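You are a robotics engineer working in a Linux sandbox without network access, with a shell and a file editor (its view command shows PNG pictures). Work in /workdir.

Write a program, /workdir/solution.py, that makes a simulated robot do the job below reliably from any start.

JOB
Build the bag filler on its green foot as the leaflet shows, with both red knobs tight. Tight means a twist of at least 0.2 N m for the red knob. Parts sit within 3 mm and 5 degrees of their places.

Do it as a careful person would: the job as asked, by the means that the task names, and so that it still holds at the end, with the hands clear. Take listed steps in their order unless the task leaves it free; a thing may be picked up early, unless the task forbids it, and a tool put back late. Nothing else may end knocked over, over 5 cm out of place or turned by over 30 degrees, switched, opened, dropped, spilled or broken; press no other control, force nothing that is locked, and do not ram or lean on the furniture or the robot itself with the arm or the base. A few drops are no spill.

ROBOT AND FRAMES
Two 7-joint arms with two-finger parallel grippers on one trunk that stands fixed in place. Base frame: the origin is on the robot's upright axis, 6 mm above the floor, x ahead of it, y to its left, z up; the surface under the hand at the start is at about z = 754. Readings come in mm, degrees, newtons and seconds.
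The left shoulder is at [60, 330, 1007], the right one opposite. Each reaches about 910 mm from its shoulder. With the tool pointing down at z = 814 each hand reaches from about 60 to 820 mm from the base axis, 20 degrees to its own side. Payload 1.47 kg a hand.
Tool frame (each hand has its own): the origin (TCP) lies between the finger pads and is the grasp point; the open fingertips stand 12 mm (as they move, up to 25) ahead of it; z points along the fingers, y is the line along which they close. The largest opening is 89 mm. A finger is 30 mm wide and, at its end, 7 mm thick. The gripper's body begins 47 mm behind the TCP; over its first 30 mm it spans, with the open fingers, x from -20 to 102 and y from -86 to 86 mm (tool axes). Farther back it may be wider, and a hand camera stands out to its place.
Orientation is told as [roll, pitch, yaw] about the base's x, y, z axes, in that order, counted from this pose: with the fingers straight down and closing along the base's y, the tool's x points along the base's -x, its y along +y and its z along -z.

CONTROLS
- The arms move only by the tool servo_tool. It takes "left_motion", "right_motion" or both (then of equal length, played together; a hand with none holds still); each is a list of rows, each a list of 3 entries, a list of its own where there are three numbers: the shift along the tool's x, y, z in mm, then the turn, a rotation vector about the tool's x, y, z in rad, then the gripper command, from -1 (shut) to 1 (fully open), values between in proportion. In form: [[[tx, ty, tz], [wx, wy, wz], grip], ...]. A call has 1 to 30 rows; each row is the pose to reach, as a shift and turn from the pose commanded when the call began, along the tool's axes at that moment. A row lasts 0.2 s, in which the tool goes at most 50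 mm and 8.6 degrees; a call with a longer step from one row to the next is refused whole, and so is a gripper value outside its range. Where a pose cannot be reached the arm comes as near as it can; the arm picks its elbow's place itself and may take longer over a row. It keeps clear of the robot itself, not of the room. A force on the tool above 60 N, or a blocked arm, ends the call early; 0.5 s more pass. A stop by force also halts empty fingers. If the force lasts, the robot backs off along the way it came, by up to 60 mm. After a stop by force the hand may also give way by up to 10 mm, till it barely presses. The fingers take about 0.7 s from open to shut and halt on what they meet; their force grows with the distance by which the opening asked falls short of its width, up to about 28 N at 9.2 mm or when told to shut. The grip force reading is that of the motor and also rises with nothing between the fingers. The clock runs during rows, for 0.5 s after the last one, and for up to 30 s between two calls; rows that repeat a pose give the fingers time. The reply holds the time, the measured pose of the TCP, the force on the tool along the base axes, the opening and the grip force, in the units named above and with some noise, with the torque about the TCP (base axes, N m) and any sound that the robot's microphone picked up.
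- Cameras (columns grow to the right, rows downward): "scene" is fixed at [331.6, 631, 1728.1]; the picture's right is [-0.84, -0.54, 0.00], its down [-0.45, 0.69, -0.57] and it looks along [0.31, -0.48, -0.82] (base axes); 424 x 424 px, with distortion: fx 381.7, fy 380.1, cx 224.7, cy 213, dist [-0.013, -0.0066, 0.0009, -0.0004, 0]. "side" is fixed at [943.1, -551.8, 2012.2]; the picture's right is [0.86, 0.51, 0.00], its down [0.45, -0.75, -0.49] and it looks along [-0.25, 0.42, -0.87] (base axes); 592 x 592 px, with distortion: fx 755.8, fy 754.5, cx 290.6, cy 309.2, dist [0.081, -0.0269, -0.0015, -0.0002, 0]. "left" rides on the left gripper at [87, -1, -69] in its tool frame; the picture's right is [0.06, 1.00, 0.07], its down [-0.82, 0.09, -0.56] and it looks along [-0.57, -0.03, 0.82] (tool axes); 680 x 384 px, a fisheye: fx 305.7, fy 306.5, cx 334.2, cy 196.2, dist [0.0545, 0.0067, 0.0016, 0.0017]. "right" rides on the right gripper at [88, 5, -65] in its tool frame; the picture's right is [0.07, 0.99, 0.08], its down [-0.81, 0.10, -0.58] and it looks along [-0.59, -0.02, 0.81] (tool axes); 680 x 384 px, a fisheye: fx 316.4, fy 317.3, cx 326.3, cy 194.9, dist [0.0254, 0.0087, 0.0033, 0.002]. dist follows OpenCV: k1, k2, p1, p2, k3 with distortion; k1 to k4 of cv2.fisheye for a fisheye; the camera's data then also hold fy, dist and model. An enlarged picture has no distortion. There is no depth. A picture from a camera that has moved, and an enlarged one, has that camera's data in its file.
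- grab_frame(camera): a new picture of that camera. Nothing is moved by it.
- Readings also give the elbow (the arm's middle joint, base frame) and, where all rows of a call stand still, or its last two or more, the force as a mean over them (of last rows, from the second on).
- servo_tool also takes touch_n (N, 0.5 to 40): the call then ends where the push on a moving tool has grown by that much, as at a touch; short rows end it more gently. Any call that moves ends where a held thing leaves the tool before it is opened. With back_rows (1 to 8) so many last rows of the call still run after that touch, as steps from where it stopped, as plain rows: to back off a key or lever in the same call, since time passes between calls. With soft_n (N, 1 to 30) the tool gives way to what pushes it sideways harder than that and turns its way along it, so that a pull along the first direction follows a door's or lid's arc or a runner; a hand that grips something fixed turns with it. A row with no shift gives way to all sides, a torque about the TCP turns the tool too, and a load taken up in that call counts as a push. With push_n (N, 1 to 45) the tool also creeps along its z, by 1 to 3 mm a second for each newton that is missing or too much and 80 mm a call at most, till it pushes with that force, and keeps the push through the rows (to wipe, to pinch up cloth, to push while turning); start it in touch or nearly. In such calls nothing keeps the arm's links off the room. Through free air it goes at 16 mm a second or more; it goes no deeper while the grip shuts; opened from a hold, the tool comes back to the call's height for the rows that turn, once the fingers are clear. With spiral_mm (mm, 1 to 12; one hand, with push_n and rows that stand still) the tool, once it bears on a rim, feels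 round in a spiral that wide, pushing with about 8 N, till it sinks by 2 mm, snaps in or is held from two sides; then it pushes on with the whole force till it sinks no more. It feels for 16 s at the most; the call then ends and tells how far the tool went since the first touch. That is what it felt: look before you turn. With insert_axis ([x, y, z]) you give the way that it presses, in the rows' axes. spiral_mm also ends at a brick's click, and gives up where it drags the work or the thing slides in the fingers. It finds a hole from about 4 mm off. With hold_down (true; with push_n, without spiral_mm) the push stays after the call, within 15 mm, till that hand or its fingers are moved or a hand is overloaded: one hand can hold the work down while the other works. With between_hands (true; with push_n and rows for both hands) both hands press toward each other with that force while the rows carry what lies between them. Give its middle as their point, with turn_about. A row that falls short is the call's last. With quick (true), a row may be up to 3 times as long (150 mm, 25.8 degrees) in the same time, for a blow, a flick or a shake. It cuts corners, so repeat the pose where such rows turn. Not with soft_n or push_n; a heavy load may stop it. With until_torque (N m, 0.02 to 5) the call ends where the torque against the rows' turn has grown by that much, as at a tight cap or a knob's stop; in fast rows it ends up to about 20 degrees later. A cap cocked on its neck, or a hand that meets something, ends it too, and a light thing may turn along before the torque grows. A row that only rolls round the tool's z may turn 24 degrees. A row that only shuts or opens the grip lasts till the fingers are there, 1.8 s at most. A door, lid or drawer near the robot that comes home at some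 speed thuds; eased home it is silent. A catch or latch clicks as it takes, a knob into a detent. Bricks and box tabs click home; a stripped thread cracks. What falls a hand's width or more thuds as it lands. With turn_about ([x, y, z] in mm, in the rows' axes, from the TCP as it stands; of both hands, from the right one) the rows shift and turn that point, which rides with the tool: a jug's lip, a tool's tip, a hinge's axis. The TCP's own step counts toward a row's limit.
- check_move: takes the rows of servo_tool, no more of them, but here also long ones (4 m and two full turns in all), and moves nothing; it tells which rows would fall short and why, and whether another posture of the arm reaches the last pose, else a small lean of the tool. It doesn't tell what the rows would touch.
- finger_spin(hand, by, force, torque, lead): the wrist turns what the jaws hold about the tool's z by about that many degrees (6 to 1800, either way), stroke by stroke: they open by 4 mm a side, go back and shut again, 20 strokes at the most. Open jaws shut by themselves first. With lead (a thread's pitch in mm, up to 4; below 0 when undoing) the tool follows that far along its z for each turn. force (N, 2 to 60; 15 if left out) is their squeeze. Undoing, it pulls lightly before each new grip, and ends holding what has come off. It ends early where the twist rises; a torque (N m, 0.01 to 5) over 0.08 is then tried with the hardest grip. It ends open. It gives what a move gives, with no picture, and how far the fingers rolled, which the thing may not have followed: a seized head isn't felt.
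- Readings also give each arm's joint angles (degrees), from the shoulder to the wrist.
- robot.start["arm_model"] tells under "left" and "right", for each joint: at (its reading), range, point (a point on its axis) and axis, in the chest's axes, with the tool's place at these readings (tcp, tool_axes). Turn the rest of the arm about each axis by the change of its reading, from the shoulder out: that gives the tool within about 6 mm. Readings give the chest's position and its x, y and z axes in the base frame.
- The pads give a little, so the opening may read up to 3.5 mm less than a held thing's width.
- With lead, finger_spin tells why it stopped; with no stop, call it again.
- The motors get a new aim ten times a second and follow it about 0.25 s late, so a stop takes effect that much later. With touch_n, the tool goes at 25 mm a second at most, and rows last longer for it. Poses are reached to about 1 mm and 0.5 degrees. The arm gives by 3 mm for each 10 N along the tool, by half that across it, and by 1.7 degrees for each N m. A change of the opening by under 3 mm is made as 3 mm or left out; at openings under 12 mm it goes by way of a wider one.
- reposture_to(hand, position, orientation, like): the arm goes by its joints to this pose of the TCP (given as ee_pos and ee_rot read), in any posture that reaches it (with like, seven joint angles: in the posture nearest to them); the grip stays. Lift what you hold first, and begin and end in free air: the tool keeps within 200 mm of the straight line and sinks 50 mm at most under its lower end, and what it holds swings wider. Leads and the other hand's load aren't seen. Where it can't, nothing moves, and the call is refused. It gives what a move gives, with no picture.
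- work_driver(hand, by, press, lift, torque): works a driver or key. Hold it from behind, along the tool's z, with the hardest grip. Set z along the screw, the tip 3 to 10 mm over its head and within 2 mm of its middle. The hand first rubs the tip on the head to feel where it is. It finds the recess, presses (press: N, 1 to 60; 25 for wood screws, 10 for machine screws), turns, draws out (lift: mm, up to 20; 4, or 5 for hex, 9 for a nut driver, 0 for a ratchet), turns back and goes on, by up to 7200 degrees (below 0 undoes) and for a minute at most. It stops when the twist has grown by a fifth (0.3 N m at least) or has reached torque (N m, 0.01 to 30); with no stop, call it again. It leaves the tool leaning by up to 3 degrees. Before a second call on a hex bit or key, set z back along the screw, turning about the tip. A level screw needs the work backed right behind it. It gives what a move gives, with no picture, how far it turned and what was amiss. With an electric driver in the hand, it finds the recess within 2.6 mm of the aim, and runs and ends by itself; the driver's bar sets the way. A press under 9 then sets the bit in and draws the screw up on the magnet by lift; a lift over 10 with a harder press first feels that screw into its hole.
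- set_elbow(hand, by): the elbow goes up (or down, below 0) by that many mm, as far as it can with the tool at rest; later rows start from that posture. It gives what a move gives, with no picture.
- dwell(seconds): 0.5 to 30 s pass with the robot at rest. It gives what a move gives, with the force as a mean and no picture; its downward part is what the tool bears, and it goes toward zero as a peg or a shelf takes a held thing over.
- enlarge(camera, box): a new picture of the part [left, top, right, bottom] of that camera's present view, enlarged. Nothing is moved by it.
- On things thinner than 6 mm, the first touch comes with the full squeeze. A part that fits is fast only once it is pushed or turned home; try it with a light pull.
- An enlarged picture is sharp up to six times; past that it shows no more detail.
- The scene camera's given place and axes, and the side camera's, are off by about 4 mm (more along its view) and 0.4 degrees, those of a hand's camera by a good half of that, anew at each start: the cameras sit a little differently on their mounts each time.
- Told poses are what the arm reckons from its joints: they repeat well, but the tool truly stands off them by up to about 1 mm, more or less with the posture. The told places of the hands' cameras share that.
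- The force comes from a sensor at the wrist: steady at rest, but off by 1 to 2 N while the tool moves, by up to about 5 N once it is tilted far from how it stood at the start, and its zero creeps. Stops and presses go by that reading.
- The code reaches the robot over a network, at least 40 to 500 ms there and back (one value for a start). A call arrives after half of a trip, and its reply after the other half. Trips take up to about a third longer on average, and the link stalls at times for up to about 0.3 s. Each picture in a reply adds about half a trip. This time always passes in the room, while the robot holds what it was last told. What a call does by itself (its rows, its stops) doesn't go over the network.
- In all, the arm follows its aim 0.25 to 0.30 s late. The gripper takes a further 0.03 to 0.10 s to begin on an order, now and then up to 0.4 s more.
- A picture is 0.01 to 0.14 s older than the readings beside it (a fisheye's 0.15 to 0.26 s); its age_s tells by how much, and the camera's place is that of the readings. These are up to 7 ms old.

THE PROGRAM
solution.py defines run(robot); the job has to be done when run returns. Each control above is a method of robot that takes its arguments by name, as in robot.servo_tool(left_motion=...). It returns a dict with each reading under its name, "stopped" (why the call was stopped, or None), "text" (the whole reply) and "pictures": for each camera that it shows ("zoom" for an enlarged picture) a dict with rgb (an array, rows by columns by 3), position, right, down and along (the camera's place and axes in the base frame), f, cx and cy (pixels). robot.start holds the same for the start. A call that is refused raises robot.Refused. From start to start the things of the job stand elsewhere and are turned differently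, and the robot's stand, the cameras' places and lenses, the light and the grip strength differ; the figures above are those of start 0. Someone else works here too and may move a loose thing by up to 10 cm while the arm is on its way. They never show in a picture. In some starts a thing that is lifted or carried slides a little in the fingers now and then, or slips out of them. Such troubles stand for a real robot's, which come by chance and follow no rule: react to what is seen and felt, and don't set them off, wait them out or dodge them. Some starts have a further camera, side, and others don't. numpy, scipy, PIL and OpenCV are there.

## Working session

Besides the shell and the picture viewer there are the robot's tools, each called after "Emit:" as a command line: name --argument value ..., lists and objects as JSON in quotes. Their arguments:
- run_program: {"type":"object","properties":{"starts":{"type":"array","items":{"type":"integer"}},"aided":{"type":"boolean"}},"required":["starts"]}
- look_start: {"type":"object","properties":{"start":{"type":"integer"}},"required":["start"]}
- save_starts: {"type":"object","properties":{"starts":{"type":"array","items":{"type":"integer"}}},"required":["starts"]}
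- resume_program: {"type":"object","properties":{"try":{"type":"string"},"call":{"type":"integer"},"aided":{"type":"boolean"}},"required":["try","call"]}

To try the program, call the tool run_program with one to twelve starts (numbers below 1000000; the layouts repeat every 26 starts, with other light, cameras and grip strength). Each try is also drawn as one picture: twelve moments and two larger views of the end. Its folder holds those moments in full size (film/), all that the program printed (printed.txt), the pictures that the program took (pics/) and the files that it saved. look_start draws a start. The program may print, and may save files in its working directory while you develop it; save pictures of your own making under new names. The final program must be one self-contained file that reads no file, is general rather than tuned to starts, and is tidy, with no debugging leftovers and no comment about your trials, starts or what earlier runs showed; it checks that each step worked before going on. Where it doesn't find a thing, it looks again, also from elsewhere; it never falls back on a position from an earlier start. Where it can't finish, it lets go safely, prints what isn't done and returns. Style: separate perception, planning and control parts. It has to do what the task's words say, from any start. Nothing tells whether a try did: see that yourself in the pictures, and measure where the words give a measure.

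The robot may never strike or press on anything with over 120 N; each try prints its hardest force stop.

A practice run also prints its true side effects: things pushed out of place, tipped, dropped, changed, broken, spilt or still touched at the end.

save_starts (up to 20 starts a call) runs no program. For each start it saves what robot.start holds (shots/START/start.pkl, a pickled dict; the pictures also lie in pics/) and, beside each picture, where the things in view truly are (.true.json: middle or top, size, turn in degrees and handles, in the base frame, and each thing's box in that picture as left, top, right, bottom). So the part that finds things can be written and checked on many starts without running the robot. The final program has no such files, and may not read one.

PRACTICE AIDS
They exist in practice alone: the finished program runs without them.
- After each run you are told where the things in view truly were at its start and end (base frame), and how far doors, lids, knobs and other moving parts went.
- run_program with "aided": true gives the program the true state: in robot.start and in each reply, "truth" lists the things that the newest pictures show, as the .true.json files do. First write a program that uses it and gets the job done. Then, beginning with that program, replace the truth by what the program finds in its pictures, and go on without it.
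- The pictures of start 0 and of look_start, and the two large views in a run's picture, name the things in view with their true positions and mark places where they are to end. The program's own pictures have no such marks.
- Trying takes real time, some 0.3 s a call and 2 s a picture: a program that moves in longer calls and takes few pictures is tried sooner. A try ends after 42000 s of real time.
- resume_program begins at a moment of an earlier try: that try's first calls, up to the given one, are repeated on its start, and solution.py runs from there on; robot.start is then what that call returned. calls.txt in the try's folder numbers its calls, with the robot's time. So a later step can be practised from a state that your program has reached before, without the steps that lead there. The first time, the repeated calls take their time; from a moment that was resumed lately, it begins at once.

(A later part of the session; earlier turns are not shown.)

```bash
cd /workdir && cat src/d_scene.py
```

```text
# =============================================================================================
# Perception: what is where
# =============================================================================================

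WORK_AREA = (340, -600, 980, 600)
TILES = [(x, y, x + 160, y + 200) for x in range(340, 980, 160) for y in range(-600, 600, 200)]
INVENTORY = {FOOT: 1, HOPPER: 1, PLATE: 1, BLOCK: 1, KNOB: 2, LEG: 2, BOARD: 1, CUP: 1}
SURE, LIKELY, SHOWN, POSSIBLE = 0.62, 0.5, 0.42, 0.33  # ratings of a pose

# The leaflet's steps: the part, its place on the foot, and how deep it goes in to get there.
Step = namedtuple("Step", "name shape place depth")
PLATE_SEAT = SLAB_TOP + LEG_BODY
PLATE_TOP = PLATE_SEAT + PLATE_THICKNESS
FREE_THREAD = SLAB_TOP + LEG_LENGTH - PLATE_TOP
STEPS = [Step("first leg", LEG, (SOCKET_X, 0, SLAB_TOP), SOCKET_TOP - SLAB_TOP),
         Step("second leg", LEG, (-SOCKET_X, 0, SLAB_TOP), SOCKET_TOP - SLAB_TOP),
         Step("cup", CUP, (0, 0, SLAB_TOP), RING_TOP - SLAB_TOP),
         Step("bridge plate", PLATE, (0, 0, PLATE_SEAT), LEG_LENGTH - LEG_BODY),
         Step("first knob", KNOB, (SOCKET_X, 0, PLATE_TOP), FREE_THREAD),
         Step("second knob", KNOB, (-SOCKET_X, 0, PLATE_TOP), FREE_THREAD),
         Step("hopper", HOPPER, (0, 0, PLATE_TOP - SPOUT_LENGTH), SPOUT_LENGTH)]


def best_of(rated):
    return max(rated, key=lambda entry: entry[0])


def square(middle, half):
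    return (*(middle[:2] - half), *(middle[:2] + half))


class Thing:
    """A shape at a pose. seated: a close look has shown it in its place; tight: its twist has been felt."""

    def __init__(self, shape, where):
        self.shape, self.pose, self.seated, self.tight = shape, where, False, False

    @property
    def centre(self):
        return carry(self.pose, self.shape.centre)

    @property
    def skin(self):
        return carry(self.pose, self.shape.skin)

    def distance(self, points):
        return self.shape.distance(carry(inv(self.pose), points))


class Scene:
    """The table and the things on it, as last seen."""

    def __init__(self):
        self.table, self.edge = 760.0, None
        self.things, self.mistaken, self.bare_spots = [], [], []

    def all(self, shape):
        return [thing for thing in self.things if thing.shape is shape]

    @property
    def foot(self):
        return self.all(FOOT)[0]

    def others(self, *left_out):
        return [thing for thing in self.things if thing not in left_out]

    def screens(self, *left_out):
        return [(thing.shape.solids, thing.pose) for thing in self.others(*left_out)]

    def part_at(self, step):
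        """The part that sits at a step's place, if any. A knob may still be high on its stud."""
        for foot, thing in itertools.product(self.all(FOOT), self.all(step.shape)):
            offset = inv(foot.pose @ pose(step.place)) @ thing.pose
            *aside, height = carry(offset, step.shape.centre) - step.shape.centre
            allowed = FREE_THREAD + 2 if step.shape is KNOB else 2.5
            if norm(aside) < 4.5 and -3 < height < allowed and angle_between(UP, offset[:3, 2]) < 5:
                return thing
        return None

    def built(self):
        """The foot and the parts that are in their places."""
        return self.all(FOOT) + [thing for thing in map(self.part_at, STEPS) if thing]

    def loose(self, shape):
        return [thing for thing in self.others(*self.built()) if thing.shape is shape]

    def open_steps(self):
        parts = map(self.part_at, STEPS)
        return [step for step, part in zip(STEPS, parts) if not part or (step.shape is KNOB and not part.tight)]

    def target(self, step):
        """Where a step's part has to go, by the parts that it goes onto."""
        nominal = self.foot.pose @ pose(step.place)
        if step.shape in (LEG, CUP):
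            return nominal
        if step.shape is HOPPER:
            return pose(carry(self.all(PLATE)[0].pose, UP * (PLATE_THICKNESS - SPOUT_LENGTH)), nominal[:3, :3])
        tips = [carry(self.part_at(leg).pose, UP * LEG_LENGTH) for leg in STEPS[:2]]
        if step.shape is PLATE:
            return shift(*np.mean(tips, 0)[:2], nominal[2, 3]) @ turn("z", heading(tips[0] - tips[1]))
        return shift(*tips[0 if step.place[0] > 0 else 1][:2], nominal[2, 3])

    def doubt(self, thing):
        """Notes that a thing may have been taken for what it is not, so that a survey rates its pose lower."""
        self.mistaken.append(Thing(thing.shape, thing.pose))

    def forget(self, thing):
        """Drops a thing that a close look did not show where it was thought to be."""
        self.doubt(thing)
        self.things.remove(thing)

    def _fitted(self, thing, views, where, spread, freedom, favour=0.0):
        """The (rating, pose) that a fit of a thing reaches from a pose; what sinks into the table rates 0."""
        shape, screens = thing.shape, self.screens(thing)
        where = fit(shape, where, views, spread, freedom, screens)
        sunk = carry(where, shape.skin)[:, 2].min() < self.table - 6
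        return 0.0 if sunk else rating(shape, where, views, screens) + favour, where

    def refit(self, thing, views, spread=4.0, freedom=(6, 6, 6, 5, 5, 10), twins=()):
        """Moves a thing to where the views show it, if they do; returns its rating."""
        fitted = functools.partial(self._fitted, thing, views)
        found = [fitted(thing.pose @ twin, spread, freedom) for twin in (np.eye(4), *twins)]
        score, where = best_of(found + [fitted(thing.pose, 0.6, freedom)])
        if angle_between(UP, where[:3, 2]) < 8:
            level = fitted(levelled(thing.shape, where), 1.0, (2, 2, 2, 0.01, 0.01, 5), 0.03)
            score, where = best_of([(score, where), level])
        if score >= LIKELY:
            thing.pose = where
        return score

    def refit_mounted(self, step, views):
        """Measures the part at a step's place, which stays there unless it clearly shows otherwise.

        Tells whether the views leave room for it to be about there.
        """
        thing = self.part_at(step)
        covered = thing.shape is CUP and not self.loose(PLATE)
        if covered or support(thing.shape, thing.pose, views, self.screens(thing))[1] < 0.5:
            return True
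        fitted = functools.partial(self._fitted, thing, views)
        seated = pose(carry(self.foot.pose, step.place), levelled(thing.shape, thing.pose)[:3, :3])
        spins = [np.eye(4), *KNOB.twins] if thing.shape is KNOB else [np.eye(4)]
        found = [fitted(seated @ spin, 1.2, (0.7, 0.7, 0.3, 0.3, 0.3, 8), 0.15) for spin in spins]
        found += [fitted(thing.pose @ spin, 2.5, (2, 2, 2, 2, 2, 8)) for spin in spins if not thing.seated]
        score, thing.pose = best_of(found)
        if self.loose(PLATE):
            self._tell_ends(thing, views)
        return score >= LIKELY

    def pin_down(self, thing, views):
        """Measures a thing in close views, also if it lies otherwise than thought; tells whether it shows."""
        shape, screens = thing.shape, self.screens(thing)
        score = self.refit(thing, views, twins=shape.twins)
        area = square(thing.centre, 30)
        for rest in shape.rests:
            if score < SURE + 0.05 or angle_between(UP, thing.pose[:3, 2]) > 8:
                other, where = best_of([(0.0, None)] + search(shape, rest, views, self.table, area, screens))
                if other > max(score, POSSIBLE):
                    thing.pose = where
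                    score = self.refit(thing, views, twins=shape.twins)
        self._tell_ends(thing, views)
        return score >= LIKELY

    def _tell_ends(self, thing, views):
        """Turns a leg or the cup end for end if the views say so."""
        if thing.shape in OTHER_END and not thing.seated:
            poses = thing.pose, thing.pose @ OTHER_END[thing.shape]
            kept, turned = [end_evidence(thing.shape, where, views, self.screens(thing)) for where in poses]
            thing.pose = poses[int(turned > kept + 1)]

    def refit_held(self, thing, view, tool, grasp):
        """Finds how a held thing sits between the pads, where it may have slid or swung; returns its rating."""
        shape, screens, pads = thing.shape, self.screens(thing), tool @ shift(0, 0, 12)
        rocking = 8 if grasp.width < 10 else 0.5

        def fitted(where, spread, freedom, favour=0.0):
            where = adjust([(shape, where)], [view], pads, freedom, spread, screens)[0] @ where
            return support(shape, where, [view], screens)[0] + favour, where

        found = [fitted(thing.pose, 0.7, (0.4, 0.3, 0.4, rocking, 0.6, rocking), 0.1)]
        slides = [(0, 0), (4, 0), (10, 0), (18, 0), (0, 8), (0, -8), (0, 20), (0, -20), (8, 12), (8, -12)]
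        for fall, swing in slides[:2] if found[0][0] > 0.85 else slides:
            where = raised(pads @ turn("y", swing) @ inv(pads) @ thing.pose, -fall)
            found.append(fitted(where, 3.0, (3, 0.4, 3, rocking, 5, rocking)))
        score, where = best_of(found)
        if score >= POSSIBLE:
            thing.pose = where
        return score

    def _agreeing(self, where, views, spread):
        """The foot's pose near a given one, and a correction for each view that makes all agree on it.

        They disagree because an arm stands off its told pose, differently in each posture.
        """
        motion, *corrections = adjust([(FOOT, where)], views, where, (5, 5, 5, 0.01, 0.01, 3), spread,
                                      self.screens(self.foot), (0.7, 0.3), range(len(views)))
        return motion @ where, corrections

    def refit_foot(self, views):
        """Moves the foot, with what is on it, to where one hand's views show it.

        Returns the correction that they suggest for the camera's place, and the views made to agree;
        None if they don't show the foot.
        """
        foot, built, screens, found = self.foot, self.built(), self.screens(self.foot), []
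        for height, spread in ((0, 1.5), (0, 4.0), (3, 3.0), (-3, 3.0)):
            where = raised(foot.pose, height)
            motion, common = adjust([(FOOT, where)], views, where, (4, 4, 1, 0.01, 0.01, 4), spread,
                                    screens, (0.15, 0.2))
            agreeing = [view.moved(common) for view in views]
            where, corrections = self._agreeing(motion @ where, agreeing, 2.0)
            agreeing = [view.moved(correction) for view, correction in zip(agreeing, corrections)]
            found.append((rating(FOOT, where, agreeing, screens) - abs(height) / 100, where, common, agreeing))
        score, where, *result = best_of(found)
        if score < SHOWN:
            return None
        motion = where @ inv(foot.pose)
        for thing in built:
            thing.pose = motion @ thing.pose
        self.table = foot.pose[2, 3]
        return result

    def refit_built(self, view):
        """Moves all that is built a little, as one piece, to where a view shows it; returns the support."""
        built = self.built()
        bodies, screens = [(thing.shape, thing.pose) for thing in built], self.screens(*built)
        motion = adjust(bodies, [view], pose(self.foot.centre), (0.8, 0.8, 0.1, 0.01, 0.01, 0.15), 1.2, screens)[0]
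        for thing in built:
            thing.pose = motion @ thing.pose
        matches = Trace(view, [(thing.shape, thing.pose) for thing in built], screens).matches()
        return (matches.sum() + 10 * SURE) / (len(matches) + 10)

    def survey(self, views, enlarged):
        """Finds all things, first near where they were, then anywhere on the table.

        views are wide ones; enlarged(area) gives sharp views of an area, which the pale parts need.
        """
        mounted = [(thing, inv(self.foot.pose) @ thing.pose) for thing in self.built()[1:]]
        yaw = heading(self.foot.pose[:3, 0]) if mounted else 0.0
        known = self.all(FOOT)
        self._seek(FOOT, known, views, enlarged)
        self.things += [] if self.all(FOOT) else known
        if not self.all(FOOT):
            return
        views, enlarged = self._aligned(views, enlarged)
        yaw += wrapped(heading(self.foot.pose[:3, 0]) - yaw, 180)
        self.foot.pose = pose(self.foot.pose[:3, 3]) @ turn("z", yaw)
        for thing, place in mounted:
            thing.pose = self.foot.pose @ place
        if self.edge is None:
            self.table, self.edge = self.foot.pose[2, 3], front_edge(views, self.foot.pose[:3, 3])
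        self._add_leaflet(views)
        for shape in list(INVENTORY)[1:]:
            self._seek(shape, self.loose(shape), views, enlarged)
        self._add_fittings(views)
        self._find_bare_spots(views)

    def _aligned(self, views, enlarged):
        """The wide and the enlarged views, with each camera's aim so corrected that they agree on the foot."""
        self.foot.pose, corrections = self._agreeing(levelled(FOOT, self.foot.pose), views, 4.0)

        def corrected(view):
            return view.moved(corrections[np.argmin([norm(view.eye - wide.eye) for wide in views])])

        return list(map(corrected, views)), lambda area: list(map(corrected, enlarged(area)))

    def missing(self):
        return [shape for shape, number in INVENTORY.items() if len(self.all(shape)) < number]

    def _seek(self, shape, known, views, enlarged):
        """Finds the things of a shape: where they were or belong, else anywhere on the table or on what is built."""
        hints = known + [thing for thing in self.mistaken if thing.shape is shape]
        hints += self.all(BLOCK if shape is LEG else BOARD) or self.all(FOOT)
        self.things = self.others(*known)
        screens, found, pale = self.screens(), [], shape.colour is PALE
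        seeds = [(thing.pose, thing) for thing in known]
        seeds += [(block.pose @ pose(hole), block) for block in self.all(BLOCK) for hole in BLOCK_HOLES if shape is LEG]
        seeds += [(raised(self.foot.pose @ pose(step.place), height), self.foot) for step in self.open_steps()[:2]
                  for height in (0, FREE_THREAD) if step.shape is shape]
        for where, mark in seeds:
            near = views + (enlarged(square(mark.centre, 25)) if pale and mark.shape is not FOOT else [])
            where = fit(shape, where, near, 2.0, (3, 3, 3, 1, 1, 3), screens)
            found.append((rating(shape, where, near, screens) + 0.1, where))

        def remoteness(look):
            middle = np.add(look[1][:2], look[1][2:]) / 2
            return 110 * shape.rests.index(look[0]) + min([norm(middle - hint.centre[:2]) for hint in hints] or [0])

        looks = sorted(itertools.product(shape.rests, TILES if pale else [WORK_AREA]), key=remoteness)
        if shape in (PLATE, KNOB, HOPPER) and len(self.built()) > 2:
            looks += [((tilt, height + PLATE_TOP), square(self.foot.centre, 100)) for tilt, height in shape.rests]
        for rest, area in looks:
            self._accept(shape, found, SURE)
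            if shape not in self.missing():
                return
            sources, witnesses = (enlarged(area), views) if pale else (views, [])
            found += search(shape, rest, sources, self.table, area, self.screens(), witnesses)
        self._accept(shape, found, POSSIBLE)

    def _accept(self, shape, found, least):
        """Takes the best rated poses that rest on something and lie within nothing else."""
        doubted = [thing.pose for thing in self.mistaken if thing.shape is shape]
        found = [(score - 0.12 * sum(alike(shape, where, other, 10, 15) for other in doubted), where)
                 for score, where in found]
        for score, where in sorted(found, key=lambda entry: -entry[0]):
            if score >= least and shape in self.missing() and self._plausible(Thing(shape, where)):
                self.things.append(Thing(shape, where))

    def _plausible(self, thing):
        height, depth = thing.skin[:, 2].min() - self.table, -thing.shape.distance(thing.shape.centre)
        borne = height < 45 or any(part.distance(thing.skin).min() < 6 for part in self.built())
        apart = (all(other.distance(thing.centre) > 0.7 * depth for other in self.things)
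                 and all(leaflet.distance(thing.skin).min() > -10 for leaflet in self.all(LEAFLET)))
        return height > -12 and borne and (apart or thing.shape is FOOT)

    def _add_leaflet(self, views):
        """Notes the leaflet's stand as an obstacle, once a view that faces it shows it clearly."""
        for view in [] if self.all(LEAFLET) else views:
            for score, where in search(LEAFLET, LEAFLET.rests[0], [view], self.table, WORK_AREA):
                leaflet, facing = Thing(LEAFLET, where), unit(carry(inv(where), view.eye))[2]
                if score >= SURE and facing > 0.5 and leaflet.distance(self.foot.skin).min() > 0:
                    self.things.append(leaflet)
                    return

    def _add_fittings(self, views):
        """The board is square: its fittings are turned the way that the views and the parts suggest."""
        known = self.all(FITTINGS)
        self.things = self.others(*known)

        def evidence(where):
            signs = [norm(carry(where, (0, -70, 23)) - plate.centre) < 50 for plate in self.all(PLATE)]
            signs += [norm(carry(where, (-48, 45, 71)) - hopper.centre) < 8 for hopper in self.all(HOPPER)]
            signs += [gap(where, thing.pose)[1] < 45 for thing in known]
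            return rating(FITTINGS, where, views, self.screens()) + 0.3 * sum(signs)

        for holder in self.all(BLOCK) + self.all(BOARD):
            self.refit(holder, views, twins=holder.shape.twins)
        for board in self.all(BOARD):
            turns = [board.pose @ turn("z", yaw) for yaw in range(0, 360, 90)]
            self.things.append(Thing(FITTINGS, max(turns, key=evidence)))

    def _find_bare_spots(self, views):
        """Places well within the table round which some view shows nothing but its white top."""
        around = np.vstack([circle(radius, 0, step=12)[:, :3] for radius in (15, 35, 55, 75)])

        def bare(view, points):
            pixels = view.project(points)
            light = view.lookup(view.hsv[..., 2], pixels)
            plain = view.coloured(PALE, pixels) & (abs(light - np.median(light)) < 0.25 * np.median(light))
            return (plain & view.shows(points)).mean() > 0.93

        spots = np.array(patches(range(380, 700, 30), range(-450, 451, 30), (self.table,)))
        self.bare_spots = [spot for spot in spots if carry(inv(self.edge), spot)[0] > 90
                           and any(bare(view, spot + around) for view in views)]
```

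```bash
cd /workdir && cat src/e_planning.py
```

```text
# =============================================================================================
# Planning: reach, clearance, grasps and ways
# =============================================================================================

SHOULDERS = {"left": np.array([60.0, 330.0, 1007.0]), "right": np.array([60.0, -330.0, 1007.0])}
UPPER_ARM, FOREARM, FOREARM_KINK = 297.8, 351.2, 12.8
WRIST_BACK, WRIST_ASIDE = 247.0, 76.0
USUAL_POSTURE = [0, -20, 0, 110, 0, 85, 0]
ALOFT = 1090.0  # a tool height well above all things
PARKING = {"left": np.array([330.0, 500.0, ALOFT]), "right": np.array([330.0, -500.0, ALOFT])}
CAMERA_BOXES = [Box((62, -28, -120), (130, 28, -54)), Box((30, -15, -165), (110, 15, -95))]
DOWN = turn("y", 180)
LIFT = 55.0
DETOUR = 30.0  # the cost of a stopover from which a part needs yet another
CLEAR, GRAZING = 1.0, -1.5  # least gaps between hand and things: as a rule, and when feeling for a part

# tool is the tool's pose in the part's frame; it comes in along its z, from approach mm away.
Grasp = namedtuple("Grasp", "tool width opening approach cost")
# stopover is where the part is laid down to be taken anew, or None if it goes to its place.
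Transfer = namedtuple("Transfer", "cost side grasp tool stopover")
Tow = namedtuple("Tow", "cost side grasp tools")


def cheapest(options):
    """The option whose first entry, its cost, is least; None if none is possible."""
    return min((option for option in options if option and option[0] < np.inf), key=lambda o: o[0], default=None)


def wrist_from_shoulder(side, position, pointing):
    return position - WRIST_BACK * pointing - SHOULDERS[side]


def slack(side, tool):
    """How much farther the arm could stretch at a tool pose."""
    wrist = wrist_from_shoulder(side, tool[:3, 3], tool[:3, 2]) @ tool[:3, :3]
    return UPPER_ARM + FOREARM - np.hypot(wrist[2], norm(wrist[:2]) - WRIST_ASIDE)


def straightness(side, tool):
    """A cost for a wrist that is near straight or bent backward, with the elbow up: there it winds up."""
    wrist = wrist_from_shoulder(side, tool[:3, 3], tool[:3, 2])
    span = UPPER_ARM + FOREARM - slack(side, tool)
    corner = np.degrees(np.arccos(np.clip((FOREARM ** 2 + span ** 2 - UPPER_ARM ** 2) / (2 * FOREARM * span), -1, 1)))
    lean = heading([-tool[2, 2], tool[:2, 2] @ unit(wrist[:2])])
    bend = angle_between(-UP, wrist) - corner - FOREARM_KINK - lean
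    return (max(0, 22 - bend) / 8) ** 2


def stance_of(side, tool):
    """A tool pose as position, lean (about x and y) and roll; the last joint follows the roll."""
    lean = aligning(-UP, tool[:3, 2])
    roll = heading((inv(lean) @ tool @ DOWN)[:3, 0]) - heading(wrist_from_shoulder(side, tool[:3, 3], tool[:3, 2]))
    return np.r_[tool[:3, 3], np.degrees(vector_of(lean)[:2]), roll % 360]


def tool_at(side, stance):
    lean = pose(stance[:3], rotation_of(np.radians([*stance[3:5], 0])))
    return lean @ turn("z", stance[5] + heading(wrist_from_shoulder(side, lean[:3, 3], -lean[:3, 2]))) @ DOWN


def strain(side, tool):
    """How awkward a tool pose is for the arm: 0 if easy, infinite if out of reach or near the other, parked hand."""
    spare, lean = slack(side, tool), np.degrees(np.arccos(np.clip(-tool[2, 2], -1, 1)))
    if spare < 8 or lean > 61:
        return np.inf
    twist = abs(stance_of(side, tool)[5] - 180) + 0.4 * lean
    from_other = tool[:2, 3] - PARKING[side][:2] * (1, -1)
    if twist > 145 or min(norm(from_other), norm(from_other - WRIST_BACK * tool[:2, 2])) < 300:
        return np.inf
    return max(0, 30 - spare) / 15 + (lean / 35) ** 2 + (max(0, twist - 100) / 45) ** 2 + straightness(side, tool)


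def backed(tool, distance):
    return tool @ shift(0, 0, -distance)


def balls(points, radius):
    return np.c_[points, np.full(len(points), radius)]


@functools.lru_cache(maxsize=None)
def hand_hull(*openings):
    """Balls (x, y, z, radius) in the tool frame that cover fingers, gripper, camera and wrist."""
    hull = [balls(box.skin(step), 0) for opening in openings
            for box, step in zip(gripper_boxes(opening), (5, 5, 8, 8))]
    hull += [balls(box.skin(14), 4) for box in gripper_boxes(max(openings))[4:] + CAMERA_BOXES]
    return np.vstack(hull + [balls(circle(WRIST_ASIDE, -WRIST_BACK, step=30)[:, :3], 55)])


class Room:
    """The table and the things on it, as obstacles."""

    def __init__(self, table, things):
        self.table = table
        self.bounds = [(thing, thing.skin.min(0), thing.skin.max(0)) for thing in things]

    def gaps(self, hull, where, horizon):
        """The distances from a hull to the table and to each thing, as far as the horizon."""
        points, radii = carry(where, hull[:, :3]), hull[:, 3]
        lows, highs = points - (radii + horizon)[:, None], points + (radii + horizon)[:, None]
        lowest, highest = lows.min(0), highs.max(0)
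        result = np.full(len(self.bounds) + 1, float(horizon))
        result[-1] = (points[:, 2] - radii).min() - self.table
        points[:, 2] = np.maximum(points[:, 2], self.table + 4)  # there is no way out under a thin thing
        for index, (thing, low, high) in enumerate(self.bounds):
            if (highest > low).all() and (lowest < high).all():
                near = ((highs > low) & (lows < high)).all(1)
                result[index] = (thing.distance(points[near]) - radii[near]).min(initial=horizon)
        return np.minimum(result, horizon)

    def crowding(self, hull, poses, horizon, least):
        """A cost that grows as the hull comes near things, infinite if it comes nearer than least."""
        nearest = np.inf
        for where in poses:
            nearest = np.minimum(nearest, self.gaps(hull, where, horizon))
            if nearest.min() < least:
                return np.inf
        return float(((1 - nearest / horizon) ** 2).sum())


def grasps(shape, width, spares, options):
    """Grasps that close along a shape's y, with the camera on either side.

    An option is (lean from the shape's axis, a point of the shape's frame, the tool's x of that
    spot on the fingertips which comes to lie there, cost). spares are extra openings, widest first.
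    """
    result = []
    for (lean, point, along, cost), (rank, spare), roll in itertools.product(options, enumerate(spares), (0, 180)):
        tool = pose(point) @ turn("y", lean) @ DOWN @ shift(-along, 0, -fingertip(width)) @ turn("z", roll)
        body = hand_hull(width)[hand_hull(width)[:, 3] > 0]
        body = body[body[:, 2] < -45]
        skin = carry(inv(tool), shape.skin)
        approach = fingertip(width) - skin[abs(skin[:, 0]) < 20, 2].min() + 25
        if shape.distance(carry(tool, body[:, :3])).min() > 4:
            result.append(Grasp(tool, width, width + spare, approach, cost + rank))
    return result


def beyond(z, lean, depth):
    """The point that fingertips reach which pass a shape's axis at height z by depth."""
    return UP * z - depth * turn("y", lean)[:3, 2]


GRASPS = {
    LEG: grasps(LEG, 18, (26, 12),
                [(lean, beyond(106, lean, 18), 0, lean / 30) for lean in (0, 15, 30, 45)]
                + [(lean, (-6.5, 0, 88), 15, 2) for lean in (45, 58)]
                + [(70, (-6.5, 0, 76), 15, 2), (115, (-6.5, 0, 56), -15, 2), (135, (-6.5, 0, 50), -15, 3)]
                + [(90, (x, 0, z), 0, 4 + x / 2 + abs(z - 64) / 15)
                   for z in (18, 40, 64, 88, 110) for x in (-6.5, -1)]),
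    CUP: grasps(CUP, 52, (26, 10),
                [(lean, beyond(80, lean, 15), 0, lean / 40) for lean in (0, 15, 30, 45, 58)]
                + [(lean, beyond(50, lean, depth), 0, 14 / depth) for lean in (70, 90, 110) for depth in (14, 5)]
                + [(lean, beyond(20, lean, 15), 0, 1.5) for lean in (122, 135)]),
    PLATE: grasps(PLATE, 52, (22, 9),
                  [(0, (x, 0, z), 0, abs(x) / 9 + (z + 6.5) / 2)
                   for x in (0, 14, -14, 28, -28, 50, -50) for z in (-6.5, -3, 1.2)]
                  + [(lean, (8, 0, z), -15, 2 + (z + 6.5) / 2) for lean in (15, 30, 45) for z in (-6.5, 1.2)])
    + grasps(PLATE, 8, (20,), [(0, (0, 22, 1.2), 0, 7)]),
    KNOB: grasps(KNOB, 31, (20, 9),
                 [(0, (0, 0, 4.5), 0, 0)]
                 + [(lean, beyond(14, lean, depth), 0, 14 / depth) for lean in range(15, 121, 15) for depth in (8, 4.5)]
                 + [(lean, beyond(11, lean, 4), 8, 4) for lean in (120, 135, 150)] + [(180, (0, 0, 17.5), 0, 2)]),
    HOPPER: grasps(HOPPER, 4, (26, 14),
                   [(0, (0, 43, 80), 0, 0)]
                   + [(lean, (x, 43, z), -15, 1.5 + lean / 40)
                      for lean, x, z in ((20, 9, 81), (35, 4.5, 81), (50, 0, 81), (58, -6, 83), (68, -11, 86))])
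    + grasps(HOPPER, 33, (26, 10),
             [(70, beyond(12, 70, 9), 0, 2.5)] + [(lean, beyond(16, lean, 9), 0, 2) for lean in (90, 110, 128)]
             + [(lean, beyond(16, lean, 4.5), 0, 4) for lean in (90, 102)]),
}
TOW_GRASP = grasps(FOOT, 32, (20,), [(0, (SOCKET_X, 0, SLAB_TOP + 4), 0, 0)])[0]
# The tilts at which a part may be let go on the table, each with the tilt at which it comes to rest.
LAYINGS = {LEG: {0: 0, 90: 90}, CUP: {0: 0, 90: 90}, PLATE: {0: 0}, HOPPER: {0: 0, 70: 70},
           KNOB: {0: 0, 18: 0, 50: 50, 68: 50, 100: 90}}


def equivalents(shape, where):
    """The poses in which a shape is just as it is at this one. A tilted knob counts as round."""
    spins = np.arange(0, 360, shape.period or 15)
    if shape.period <= KNOB.period and abs(where[2, 2]) < 0.96:
        spins = heading(where[2, :2]) + np.add.outer((0, 180), np.arange(-45, 46, 7.5)).ravel()
    return [where @ turn("z", spin) for spin in spins]


def paced(stances, step, angle):
    """Stances along a way through the given ones, a row apart, starting and ending gently."""
    moves = np.diff(stances, axis=0)
    lengths = norm(moves[:, :3], axis=1)
    turns = norm(moves[:, 3:5], axis=1) + abs(moves[:, 5]) + norm(moves[:, :2], axis=1) / 6
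    marks = np.r_[0, np.cumsum(np.maximum(lengths / step, turns / angle) + 1e-6)]
    rows = np.arange(int(marks[-1]) + 3)
    speeds = np.minimum(np.minimum(rows + 1, rows[::-1] + 1) / 3, 1)
    times = np.cumsum(speeds) / speeds.sum() * marks[-1]
    return np.stack([np.interp(times, marks, column) for column in np.transpose(stances)], 1)


def above(side, stance, level, inward=0.0, lean=1.0):
    """A stance raised to a level with a share of its lean, and drawn in at least till it is in reach."""
    toward = np.r_[unit((SHOULDERS[side] - stance[:3])[:2]), 0, 0, 0, 0]
    stance = np.r_[stance[:2], max(level, stance[2]), lean * stance[3:5], stance[5]] + inward * toward
    return next((stance + more * toward for more in range(0, 200, 5)
                 if slack(side, tool_at(side, stance + more * toward)) > 10), stance)


class Planner:
    """Chooses poses and ways from what the scene holds. It moves nothing."""

    def __init__(self, scene):
        self.scene, self.failed = scene, []

    def room(self, *left_out):
        """The obstacles for a hand that deals with some things; the table is no higher than these lie."""
        lowest = [thing.skin[:, 2].min() for thing in left_out if thing]
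        return Room(min([self.scene.table, *lowest]), self.scene.others(*left_out))

    def setbacks(self, tool):
        """A cost for each time that something went wrong at about this pose."""
        return 1.5 * sum(max(gap(tool, other)) < 25 for other in self.failed)

    def handling(self, side, shape, where, grasp, room, least=CLEAR, preference=lambda tool: 0.0):
        """The best (cost, tool pose) for taking or leaving a shape at a pose with a grasp, keeping a least gap."""
        options = []
        for same in equivalents(shape, where):
            tool = same @ grasp.tool
            cost = strain(side, tool)
            if cost < np.inf:
                cost = max(cost, strain(side, backed(tool, grasp.approach)), strain(side, raised(tool, LIFT)))
                options.append((cost + self.setbacks(tool) + preference(tool), tool))
        best, hull = None, hand_hull(grasp.width, grasp.opening)
        for cost, tool in sorted(options, key=lambda option: option[0]):
            if cost >= (best[0] if best else np.inf):
                break
            poses = [tool, backed(tool, grasp.approach / 2), backed(tool, grasp.approach), raised(tool, LIFT / 2)]
            cost += 3 * room.crowding(hull, poses, 14, least)
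            if cost < np.inf:
                best = cheapest([best, (cost + 3 * (CLEAR - room.gaps(hull, tool, CLEAR).min()), tool)])
        return best

    def direct(self, shape, where, target, room, sides):
        """The best way to bring a shape from a pose to its target in one grasp."""
        best = None
        for grasp, side in itertools.product(sorted(GRASPS[shape], key=lambda grasp: grasp.cost), sides):
            if (best and grasp.cost >= best.cost) or (shape is KNOB and grasp.tool[2, 2] > -0.99):
                continue
            pick = self.handling(side, shape, where, grasp, room, GRAZING)
            place = pick and self.handling(side, shape, target, grasp, room)
            if place:
                best = cheapest([best, Transfer(grasp.cost + pick[0] + place[0], side, grasp, pick[1], None)])
        return best

    def stopovers(self, thing):
        """Ways to lay a thing on a bare part of the table, handy for both arms: (cost, pose let go, pose at rest)."""
        room, reach = self.room(thing), thing.shape.radius + 110
        post = balls(np.array([[0.0, 0.0, 0.0]]), 0)

        def unhandiness(spot):
            free = min(room.gaps(post, pose(spot + UP * z), reach)[:-1].min() for z in (10, 80))
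            far = max(norm((spot - shoulder)[:2]) for shoulder in SHOULDERS.values())
            brink = max(0, 170 - carry(inv(self.scene.edge), spot)[0])
            return 4 * (reach - free) + max(0, far - 620) + 2 * brink + 0.15 * norm(spot - thing.centre)

        def lying(spot, tilt, yaw):
            where = thing.shape.resting(*spot, (tilt, 0), yaw)
            return raised(where, self.scene.table - carry(where, thing.shape.skin)[:, 2].min())

        spots = []
        for spot in sorted(self.scene.bare_spots, key=unhandiness)[:40]:
            if len(spots) < 2 and all(norm(spot - other) > 120 for other in spots):
                spots.append(spot)
        for spot, (tilt, settled) in itertools.product(spots, LAYINGS[thing.shape].items()):
            for yaw in range(0, 360 if tilt else thing.shape.period or 1, 45):
                yield unhandiness(spot) / 100 + (tilt != settled), lying(spot, tilt, yaw), lying(spot, settled, yaw)

    def transfer(self, thing, step, sides=tuple(SHOULDERS)):
        """How to move a step's part to its place, else to a stopover on the way; any other part, just aside."""
        shape, room = thing.shape, self.room(thing)
        target = self.scene.target(step) if shape is step.shape else None
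        best = None if target is None else self.direct(shape, thing.pose, target, room, sides)
        if best:
            return best
        picks = [(side, grasp, self.handling(side, shape, thing.pose, grasp, room, GRAZING))
                 for side in sides for grasp in GRASPS[shape]]
        picks = sorted((Transfer(grasp.cost + pick[0], side, grasp, pick[1], None)
                        for side, grasp, pick in picks if pick), key=lambda pick: pick.cost)
        for cost, where, settled in self.stopovers(thing):
            first = None
            for pick in picks:
                if all(cost + pick.cost < other.cost for other in (first, best) if other):
                    lay = self.handling(pick.side, shape, raised(where, 2), pick.grasp, room)
                    first = cheapest([first, lay and pick._replace(cost=cost + pick.cost + lay[0], stopover=where)])
            if first and target is not None:
                second = self.direct(shape, settled, target, room, SHOULDERS)
                further = DETOUR + angle_between(UP, settled[:3, 2]) / 4
                first = first._replace(cost=first.cost + (second.cost if second else further))
            best = cheapest([best, first])
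        return best

    def next_transfer(self, step):
        """The part to move next for a step, which may be one that is in the way, and how (None if unknown)."""
        target, parts = Thing(step.shape, self.scene.target(step)), self.scene.loose(step.shape)
        loose = [part for shape in GRASPS for part in self.scene.loose(shape)]
        parts = [part for part in loose if target.distance(part.skin).min() < 4] or parts
        plans = [(self.transfer(part, step), part) for part in parts]
        if not any(plan for plan, _ in plans):
            plans = [(self.transfer(other, step), other) for part, other in itertools.product(parts, loose)
                     if not self.takeable(part) and self.takeable(part, other)]
        best = cheapest((plan.cost, part, plan) for plan, part in plans if plan)
        return best[1:] if best else (parts[0], None)

    def takeable(self, thing, *left_out):
        room = self.room(thing, *left_out)
        return any(self.handling(side, thing.shape, thing.pose, grasp, room, GRAZING)
                   for side in SHOULDERS for grasp in GRASPS[thing.shape])

    def placing(self, hand, target, roll=None):
        """The (cost, tool pose) at which a hand's load, as it sits in the fingers, is at a target."""
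        roll = hand.stance[5] if roll is None else roll
        return self.handling(hand.side, hand.load.shape, target, hand.grasp._replace(tool=inv(hand.hold)),
                             self.room(hand.load), 0, lambda tool: abs(stance_of(hand.side, tool)[5] - roll) / 90)

    def lifting(self, hand):
        """Where to lift a load just taken: straight up, or aslant from under what hangs over it."""
        load = balls(carry(hand.hold, hand.load.shape.skin), 0)
        room = self.room(hand.load)
        if room.gaps(load, hand.tool, 10).min() < -4:
            return raised(hand.tool, LIFT)
        hull, options = np.vstack([load, hand_hull(hand.grasp.width)]), []
        for slant, way in [(0, 0), *itertools.product((0.4, 0.9), range(0, 360, 45))]:
            end = pose(LIFT * (UP + slant * turn("z", way)[:3, 0])) @ hand.tool
            poses = [between(hand.tool, end, share) for share in (0.2, 0.4, 0.6, 0.8, 1)]
            cost = 0.3 * slant + room.crowding(hull, poses, 8, -np.inf) + 9 * (slack(hand.side, end) < 5)
            options.append((cost, end))
        return cheapest(options)[1]

    def way(self, hand, goal):
        """Tool poses, a row apart, that lead a hand over all things to a goal; None if there is no way."""
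        side, room, hull = hand.side, self.room(hand.load), hand_hull(round(hand.opening))
        if hand.load:
            hull = np.vstack([hull, balls(carry(hand.hold, hand.load.shape.skin), 0)])
        start, end = hand.stance, stance_of(side, goal)
        least = min(4.0, *[room.gaps(hull, where, 10).min() - 1 for where in (hand.tool, goal)])

        def in_the_open(stance):
            """The stance, or one a step aside if something hangs over the hand there."""
            for length, direction in [(0, 0), *itertools.product((20, 45), range(0, 360, 45))]:
                aside = stance + np.r_[length * turn("z", direction)[:3, 0], 0, 0, 0]
                climb = paced([stance, aside, above(side, aside, aside[2] + 180)], 12, 9)
                if room.crowding(hull, [tool_at(side, step) for step in climb], 10, least) < np.inf:
                    return aside
            return stance

        first, last = in_the_open(start), in_the_open(end)
        levels = np.arange(min(start[2], end[2]) + 30, 1170, 45)
        ways = [[start, end]]
        for (inward, lean), level in itertools.product([(0, 1), (60, 1), (0, 0.3)], levels):
            tops = above(side, first, level, inward, lean), above(side, last, level, 0, lean)
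            ways.append([start, first, *tops, last, end])
        best = None
        for stances in ways:
            cost = norm(np.diff(stances, axis=0)[:, :3], axis=1).sum() / 400
            if best and cost >= best[0]:
                continue
            poses = [tool_at(side, stance) for stance in paced(stances, 18, 9)]
            if min(slack(side, where) for where in poses) > min(3, slack(side, hand.tool) - 1):
                cost += sum(room.crowding(hull, [where], 45, least) for where in poses)
                cost += max(straightness(side, where) for where in poses)
                best = cheapest([best, (cost, stances)])
        return best and [tool_at(side, stance) for stance in paced(best[1], 28 if hand.load else 44, 7.5)]

    def viewpoint(self, hand, things, earlier):
        """A tool pose from which the hand's camera sees the things well, and otherwise than earlier views."""
        points = np.vstack([thing.skin for thing in things])
        middle = (points.min(0) + points.max(0)) / 2
        distance = 0.8 * norm(points - middle, axis=1).max() + 75
        outward = unit((middle - SHOULDERS[hand.side]) * (1, 1, 0))
        cup = things[0].pose if things[0].shape is CUP else None
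        bearings = [outward] + ([cup[:3, 2], -cup[:3, 2]] if cup is not None and abs(cup[2, 2]) < 0.5 else [])
        room, hull, options = self.room(), hand_hull(round(hand.opening)), []
        for bearing, lean, roll, farther in itertools.product(bearings, (0, 15, 30, 45), range(40, 321, 35), (0, 50)):
            swing = lean * np.cross(bearing, UP)
            position = middle + (distance + farther) * rotation_of(np.radians(swing))[:, 2]
            tool = tool_at(hand.side, np.r_[position, swing[:2], roll])
            eye = (tool @ hand.mount)[:3, 3]
            parallax = min([angle_between(eye - middle, view.eye - middle) for view in earlier] + [40])
            cost = strain(hand.side, tool) + self.setbacks(tool) + farther / 100 + abs(roll - hand.stance[5]) / 400
            if cup is not None:
                cost += 15 * max(0, 0.55 - max(mouth_slant(cup, eye), mouth_slant(cup @ OTHER_END[CUP], eye)))
            options.append((cost + 4 * (1 - parallax / 40) + (not earlier) * max(0, 1 - abs(roll - 180) / 70), tool))
        best = None
        for cost, tool in sorted(options, key=lambda option: option[0]):
            if cost >= (best[0] if best else np.inf):
                break
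            camera = Camera(hand.lens, tool @ hand.mount, tool, gripper_boxes(hand.opening))
            traces = [Trace(camera, [(thing.shape, thing.pose)], self.scene.screens(thing)) for thing in things]
            hidden = 1 - np.mean([len(trace.points) / trace.whole for trace in traces])
            best = cheapest([best, (cost + 5 * hidden + 3 * room.crowding(hull, [tool], 50, 15), tool)])

    def nearer_side(self, point):
        return min(SHOULDERS, key=lambda side: norm(point - SHOULDERS[side]))

    def tow(self):
        """How to draw the bare foot to where the arms reach all its places; None if it is well placed."""
        foot, room = self.scene.foot, self.room(self.scene.foot)
        sides = {shape: self.nearer_side(self.scene.all(shape)[0].centre) for shape in (KNOB, HOPPER)}
        needs = [(sides[KNOB], (x, 0, 235)) for x in (-SOCKET_X, SOCKET_X)] + [(sides[HOPPER], (0, 0, 240))]
        outline = balls(rectangle(105, 55, 8, step=10)[:, :3], 0)

        def shortfall(where):
            return sum(max(0, 25 - slack(side, pose(carry(where, point)) @ DOWN)) for side, point in needs)

        if shortfall(foot.pose) < 8:
            return None
        least = np.minimum(room.gaps(outline, foot.pose, 60)[:-1] - 1, 14)
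        hull, best = hand_hull(TOW_GRASP.width, TOW_GRASP.opening), None
        for end, direction in itertools.product((0, 180), range(-105, 106, 15)):
            track, stops = [foot.pose @ turn("z", end)], []
            stride = 5 * (track[0] @ turn("z", direction))[:3, 0]
            while len(track) < 64:
                hitch = carry(track[-1], (SOCKET_X, 0, 0)) + stride
                axle = carry(track[-1], (SOCKET_X - TRAILING_LENGTH, 0, 0))
                track.append(pose(hitch) @ turn("z", heading(hitch - axle)) @ shift(-SOCKET_X, 0, 0))
                gaps = room.gaps(outline, track[-1], 60)[:-1]
                if (gaps < least).any() or carry(inv(self.scene.edge) @ track[-1], outline[:, :3])[:, 0].min() < 30:
                    break
                cost = shortfall(track[-1]) / 3 + len(track) / 20 + 2 * ((1 - gaps / 60) ** 2).sum()
                if shortfall(track[-1]) < shortfall(foot.pose) - 6:
                    stops.append((cost, len(track)))
            for side, roll in itertools.product(SHOULDERS, (90, 270, 0, 180)) if stops else ():
                cost, length = cheapest(stops)
                tools = [where @ TOW_GRASP.tool @ turn("z", roll) for where in track[:length]]
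                cost += max(strain(side, raised(tool, LIFT)) for tool in tools) + self.setbacks(tools[0])
                cost += 2.0 * (roll in (0, 180))  # held from the sides, only friction draws it
                if cost < (best.cost if best else np.inf):
                    cost += 3 * room.crowding(hull, tools[::2], 25, 6)
                    best = cheapest([best, Tow(cost, side, TOW_GRASP, tools)])
        return best
```

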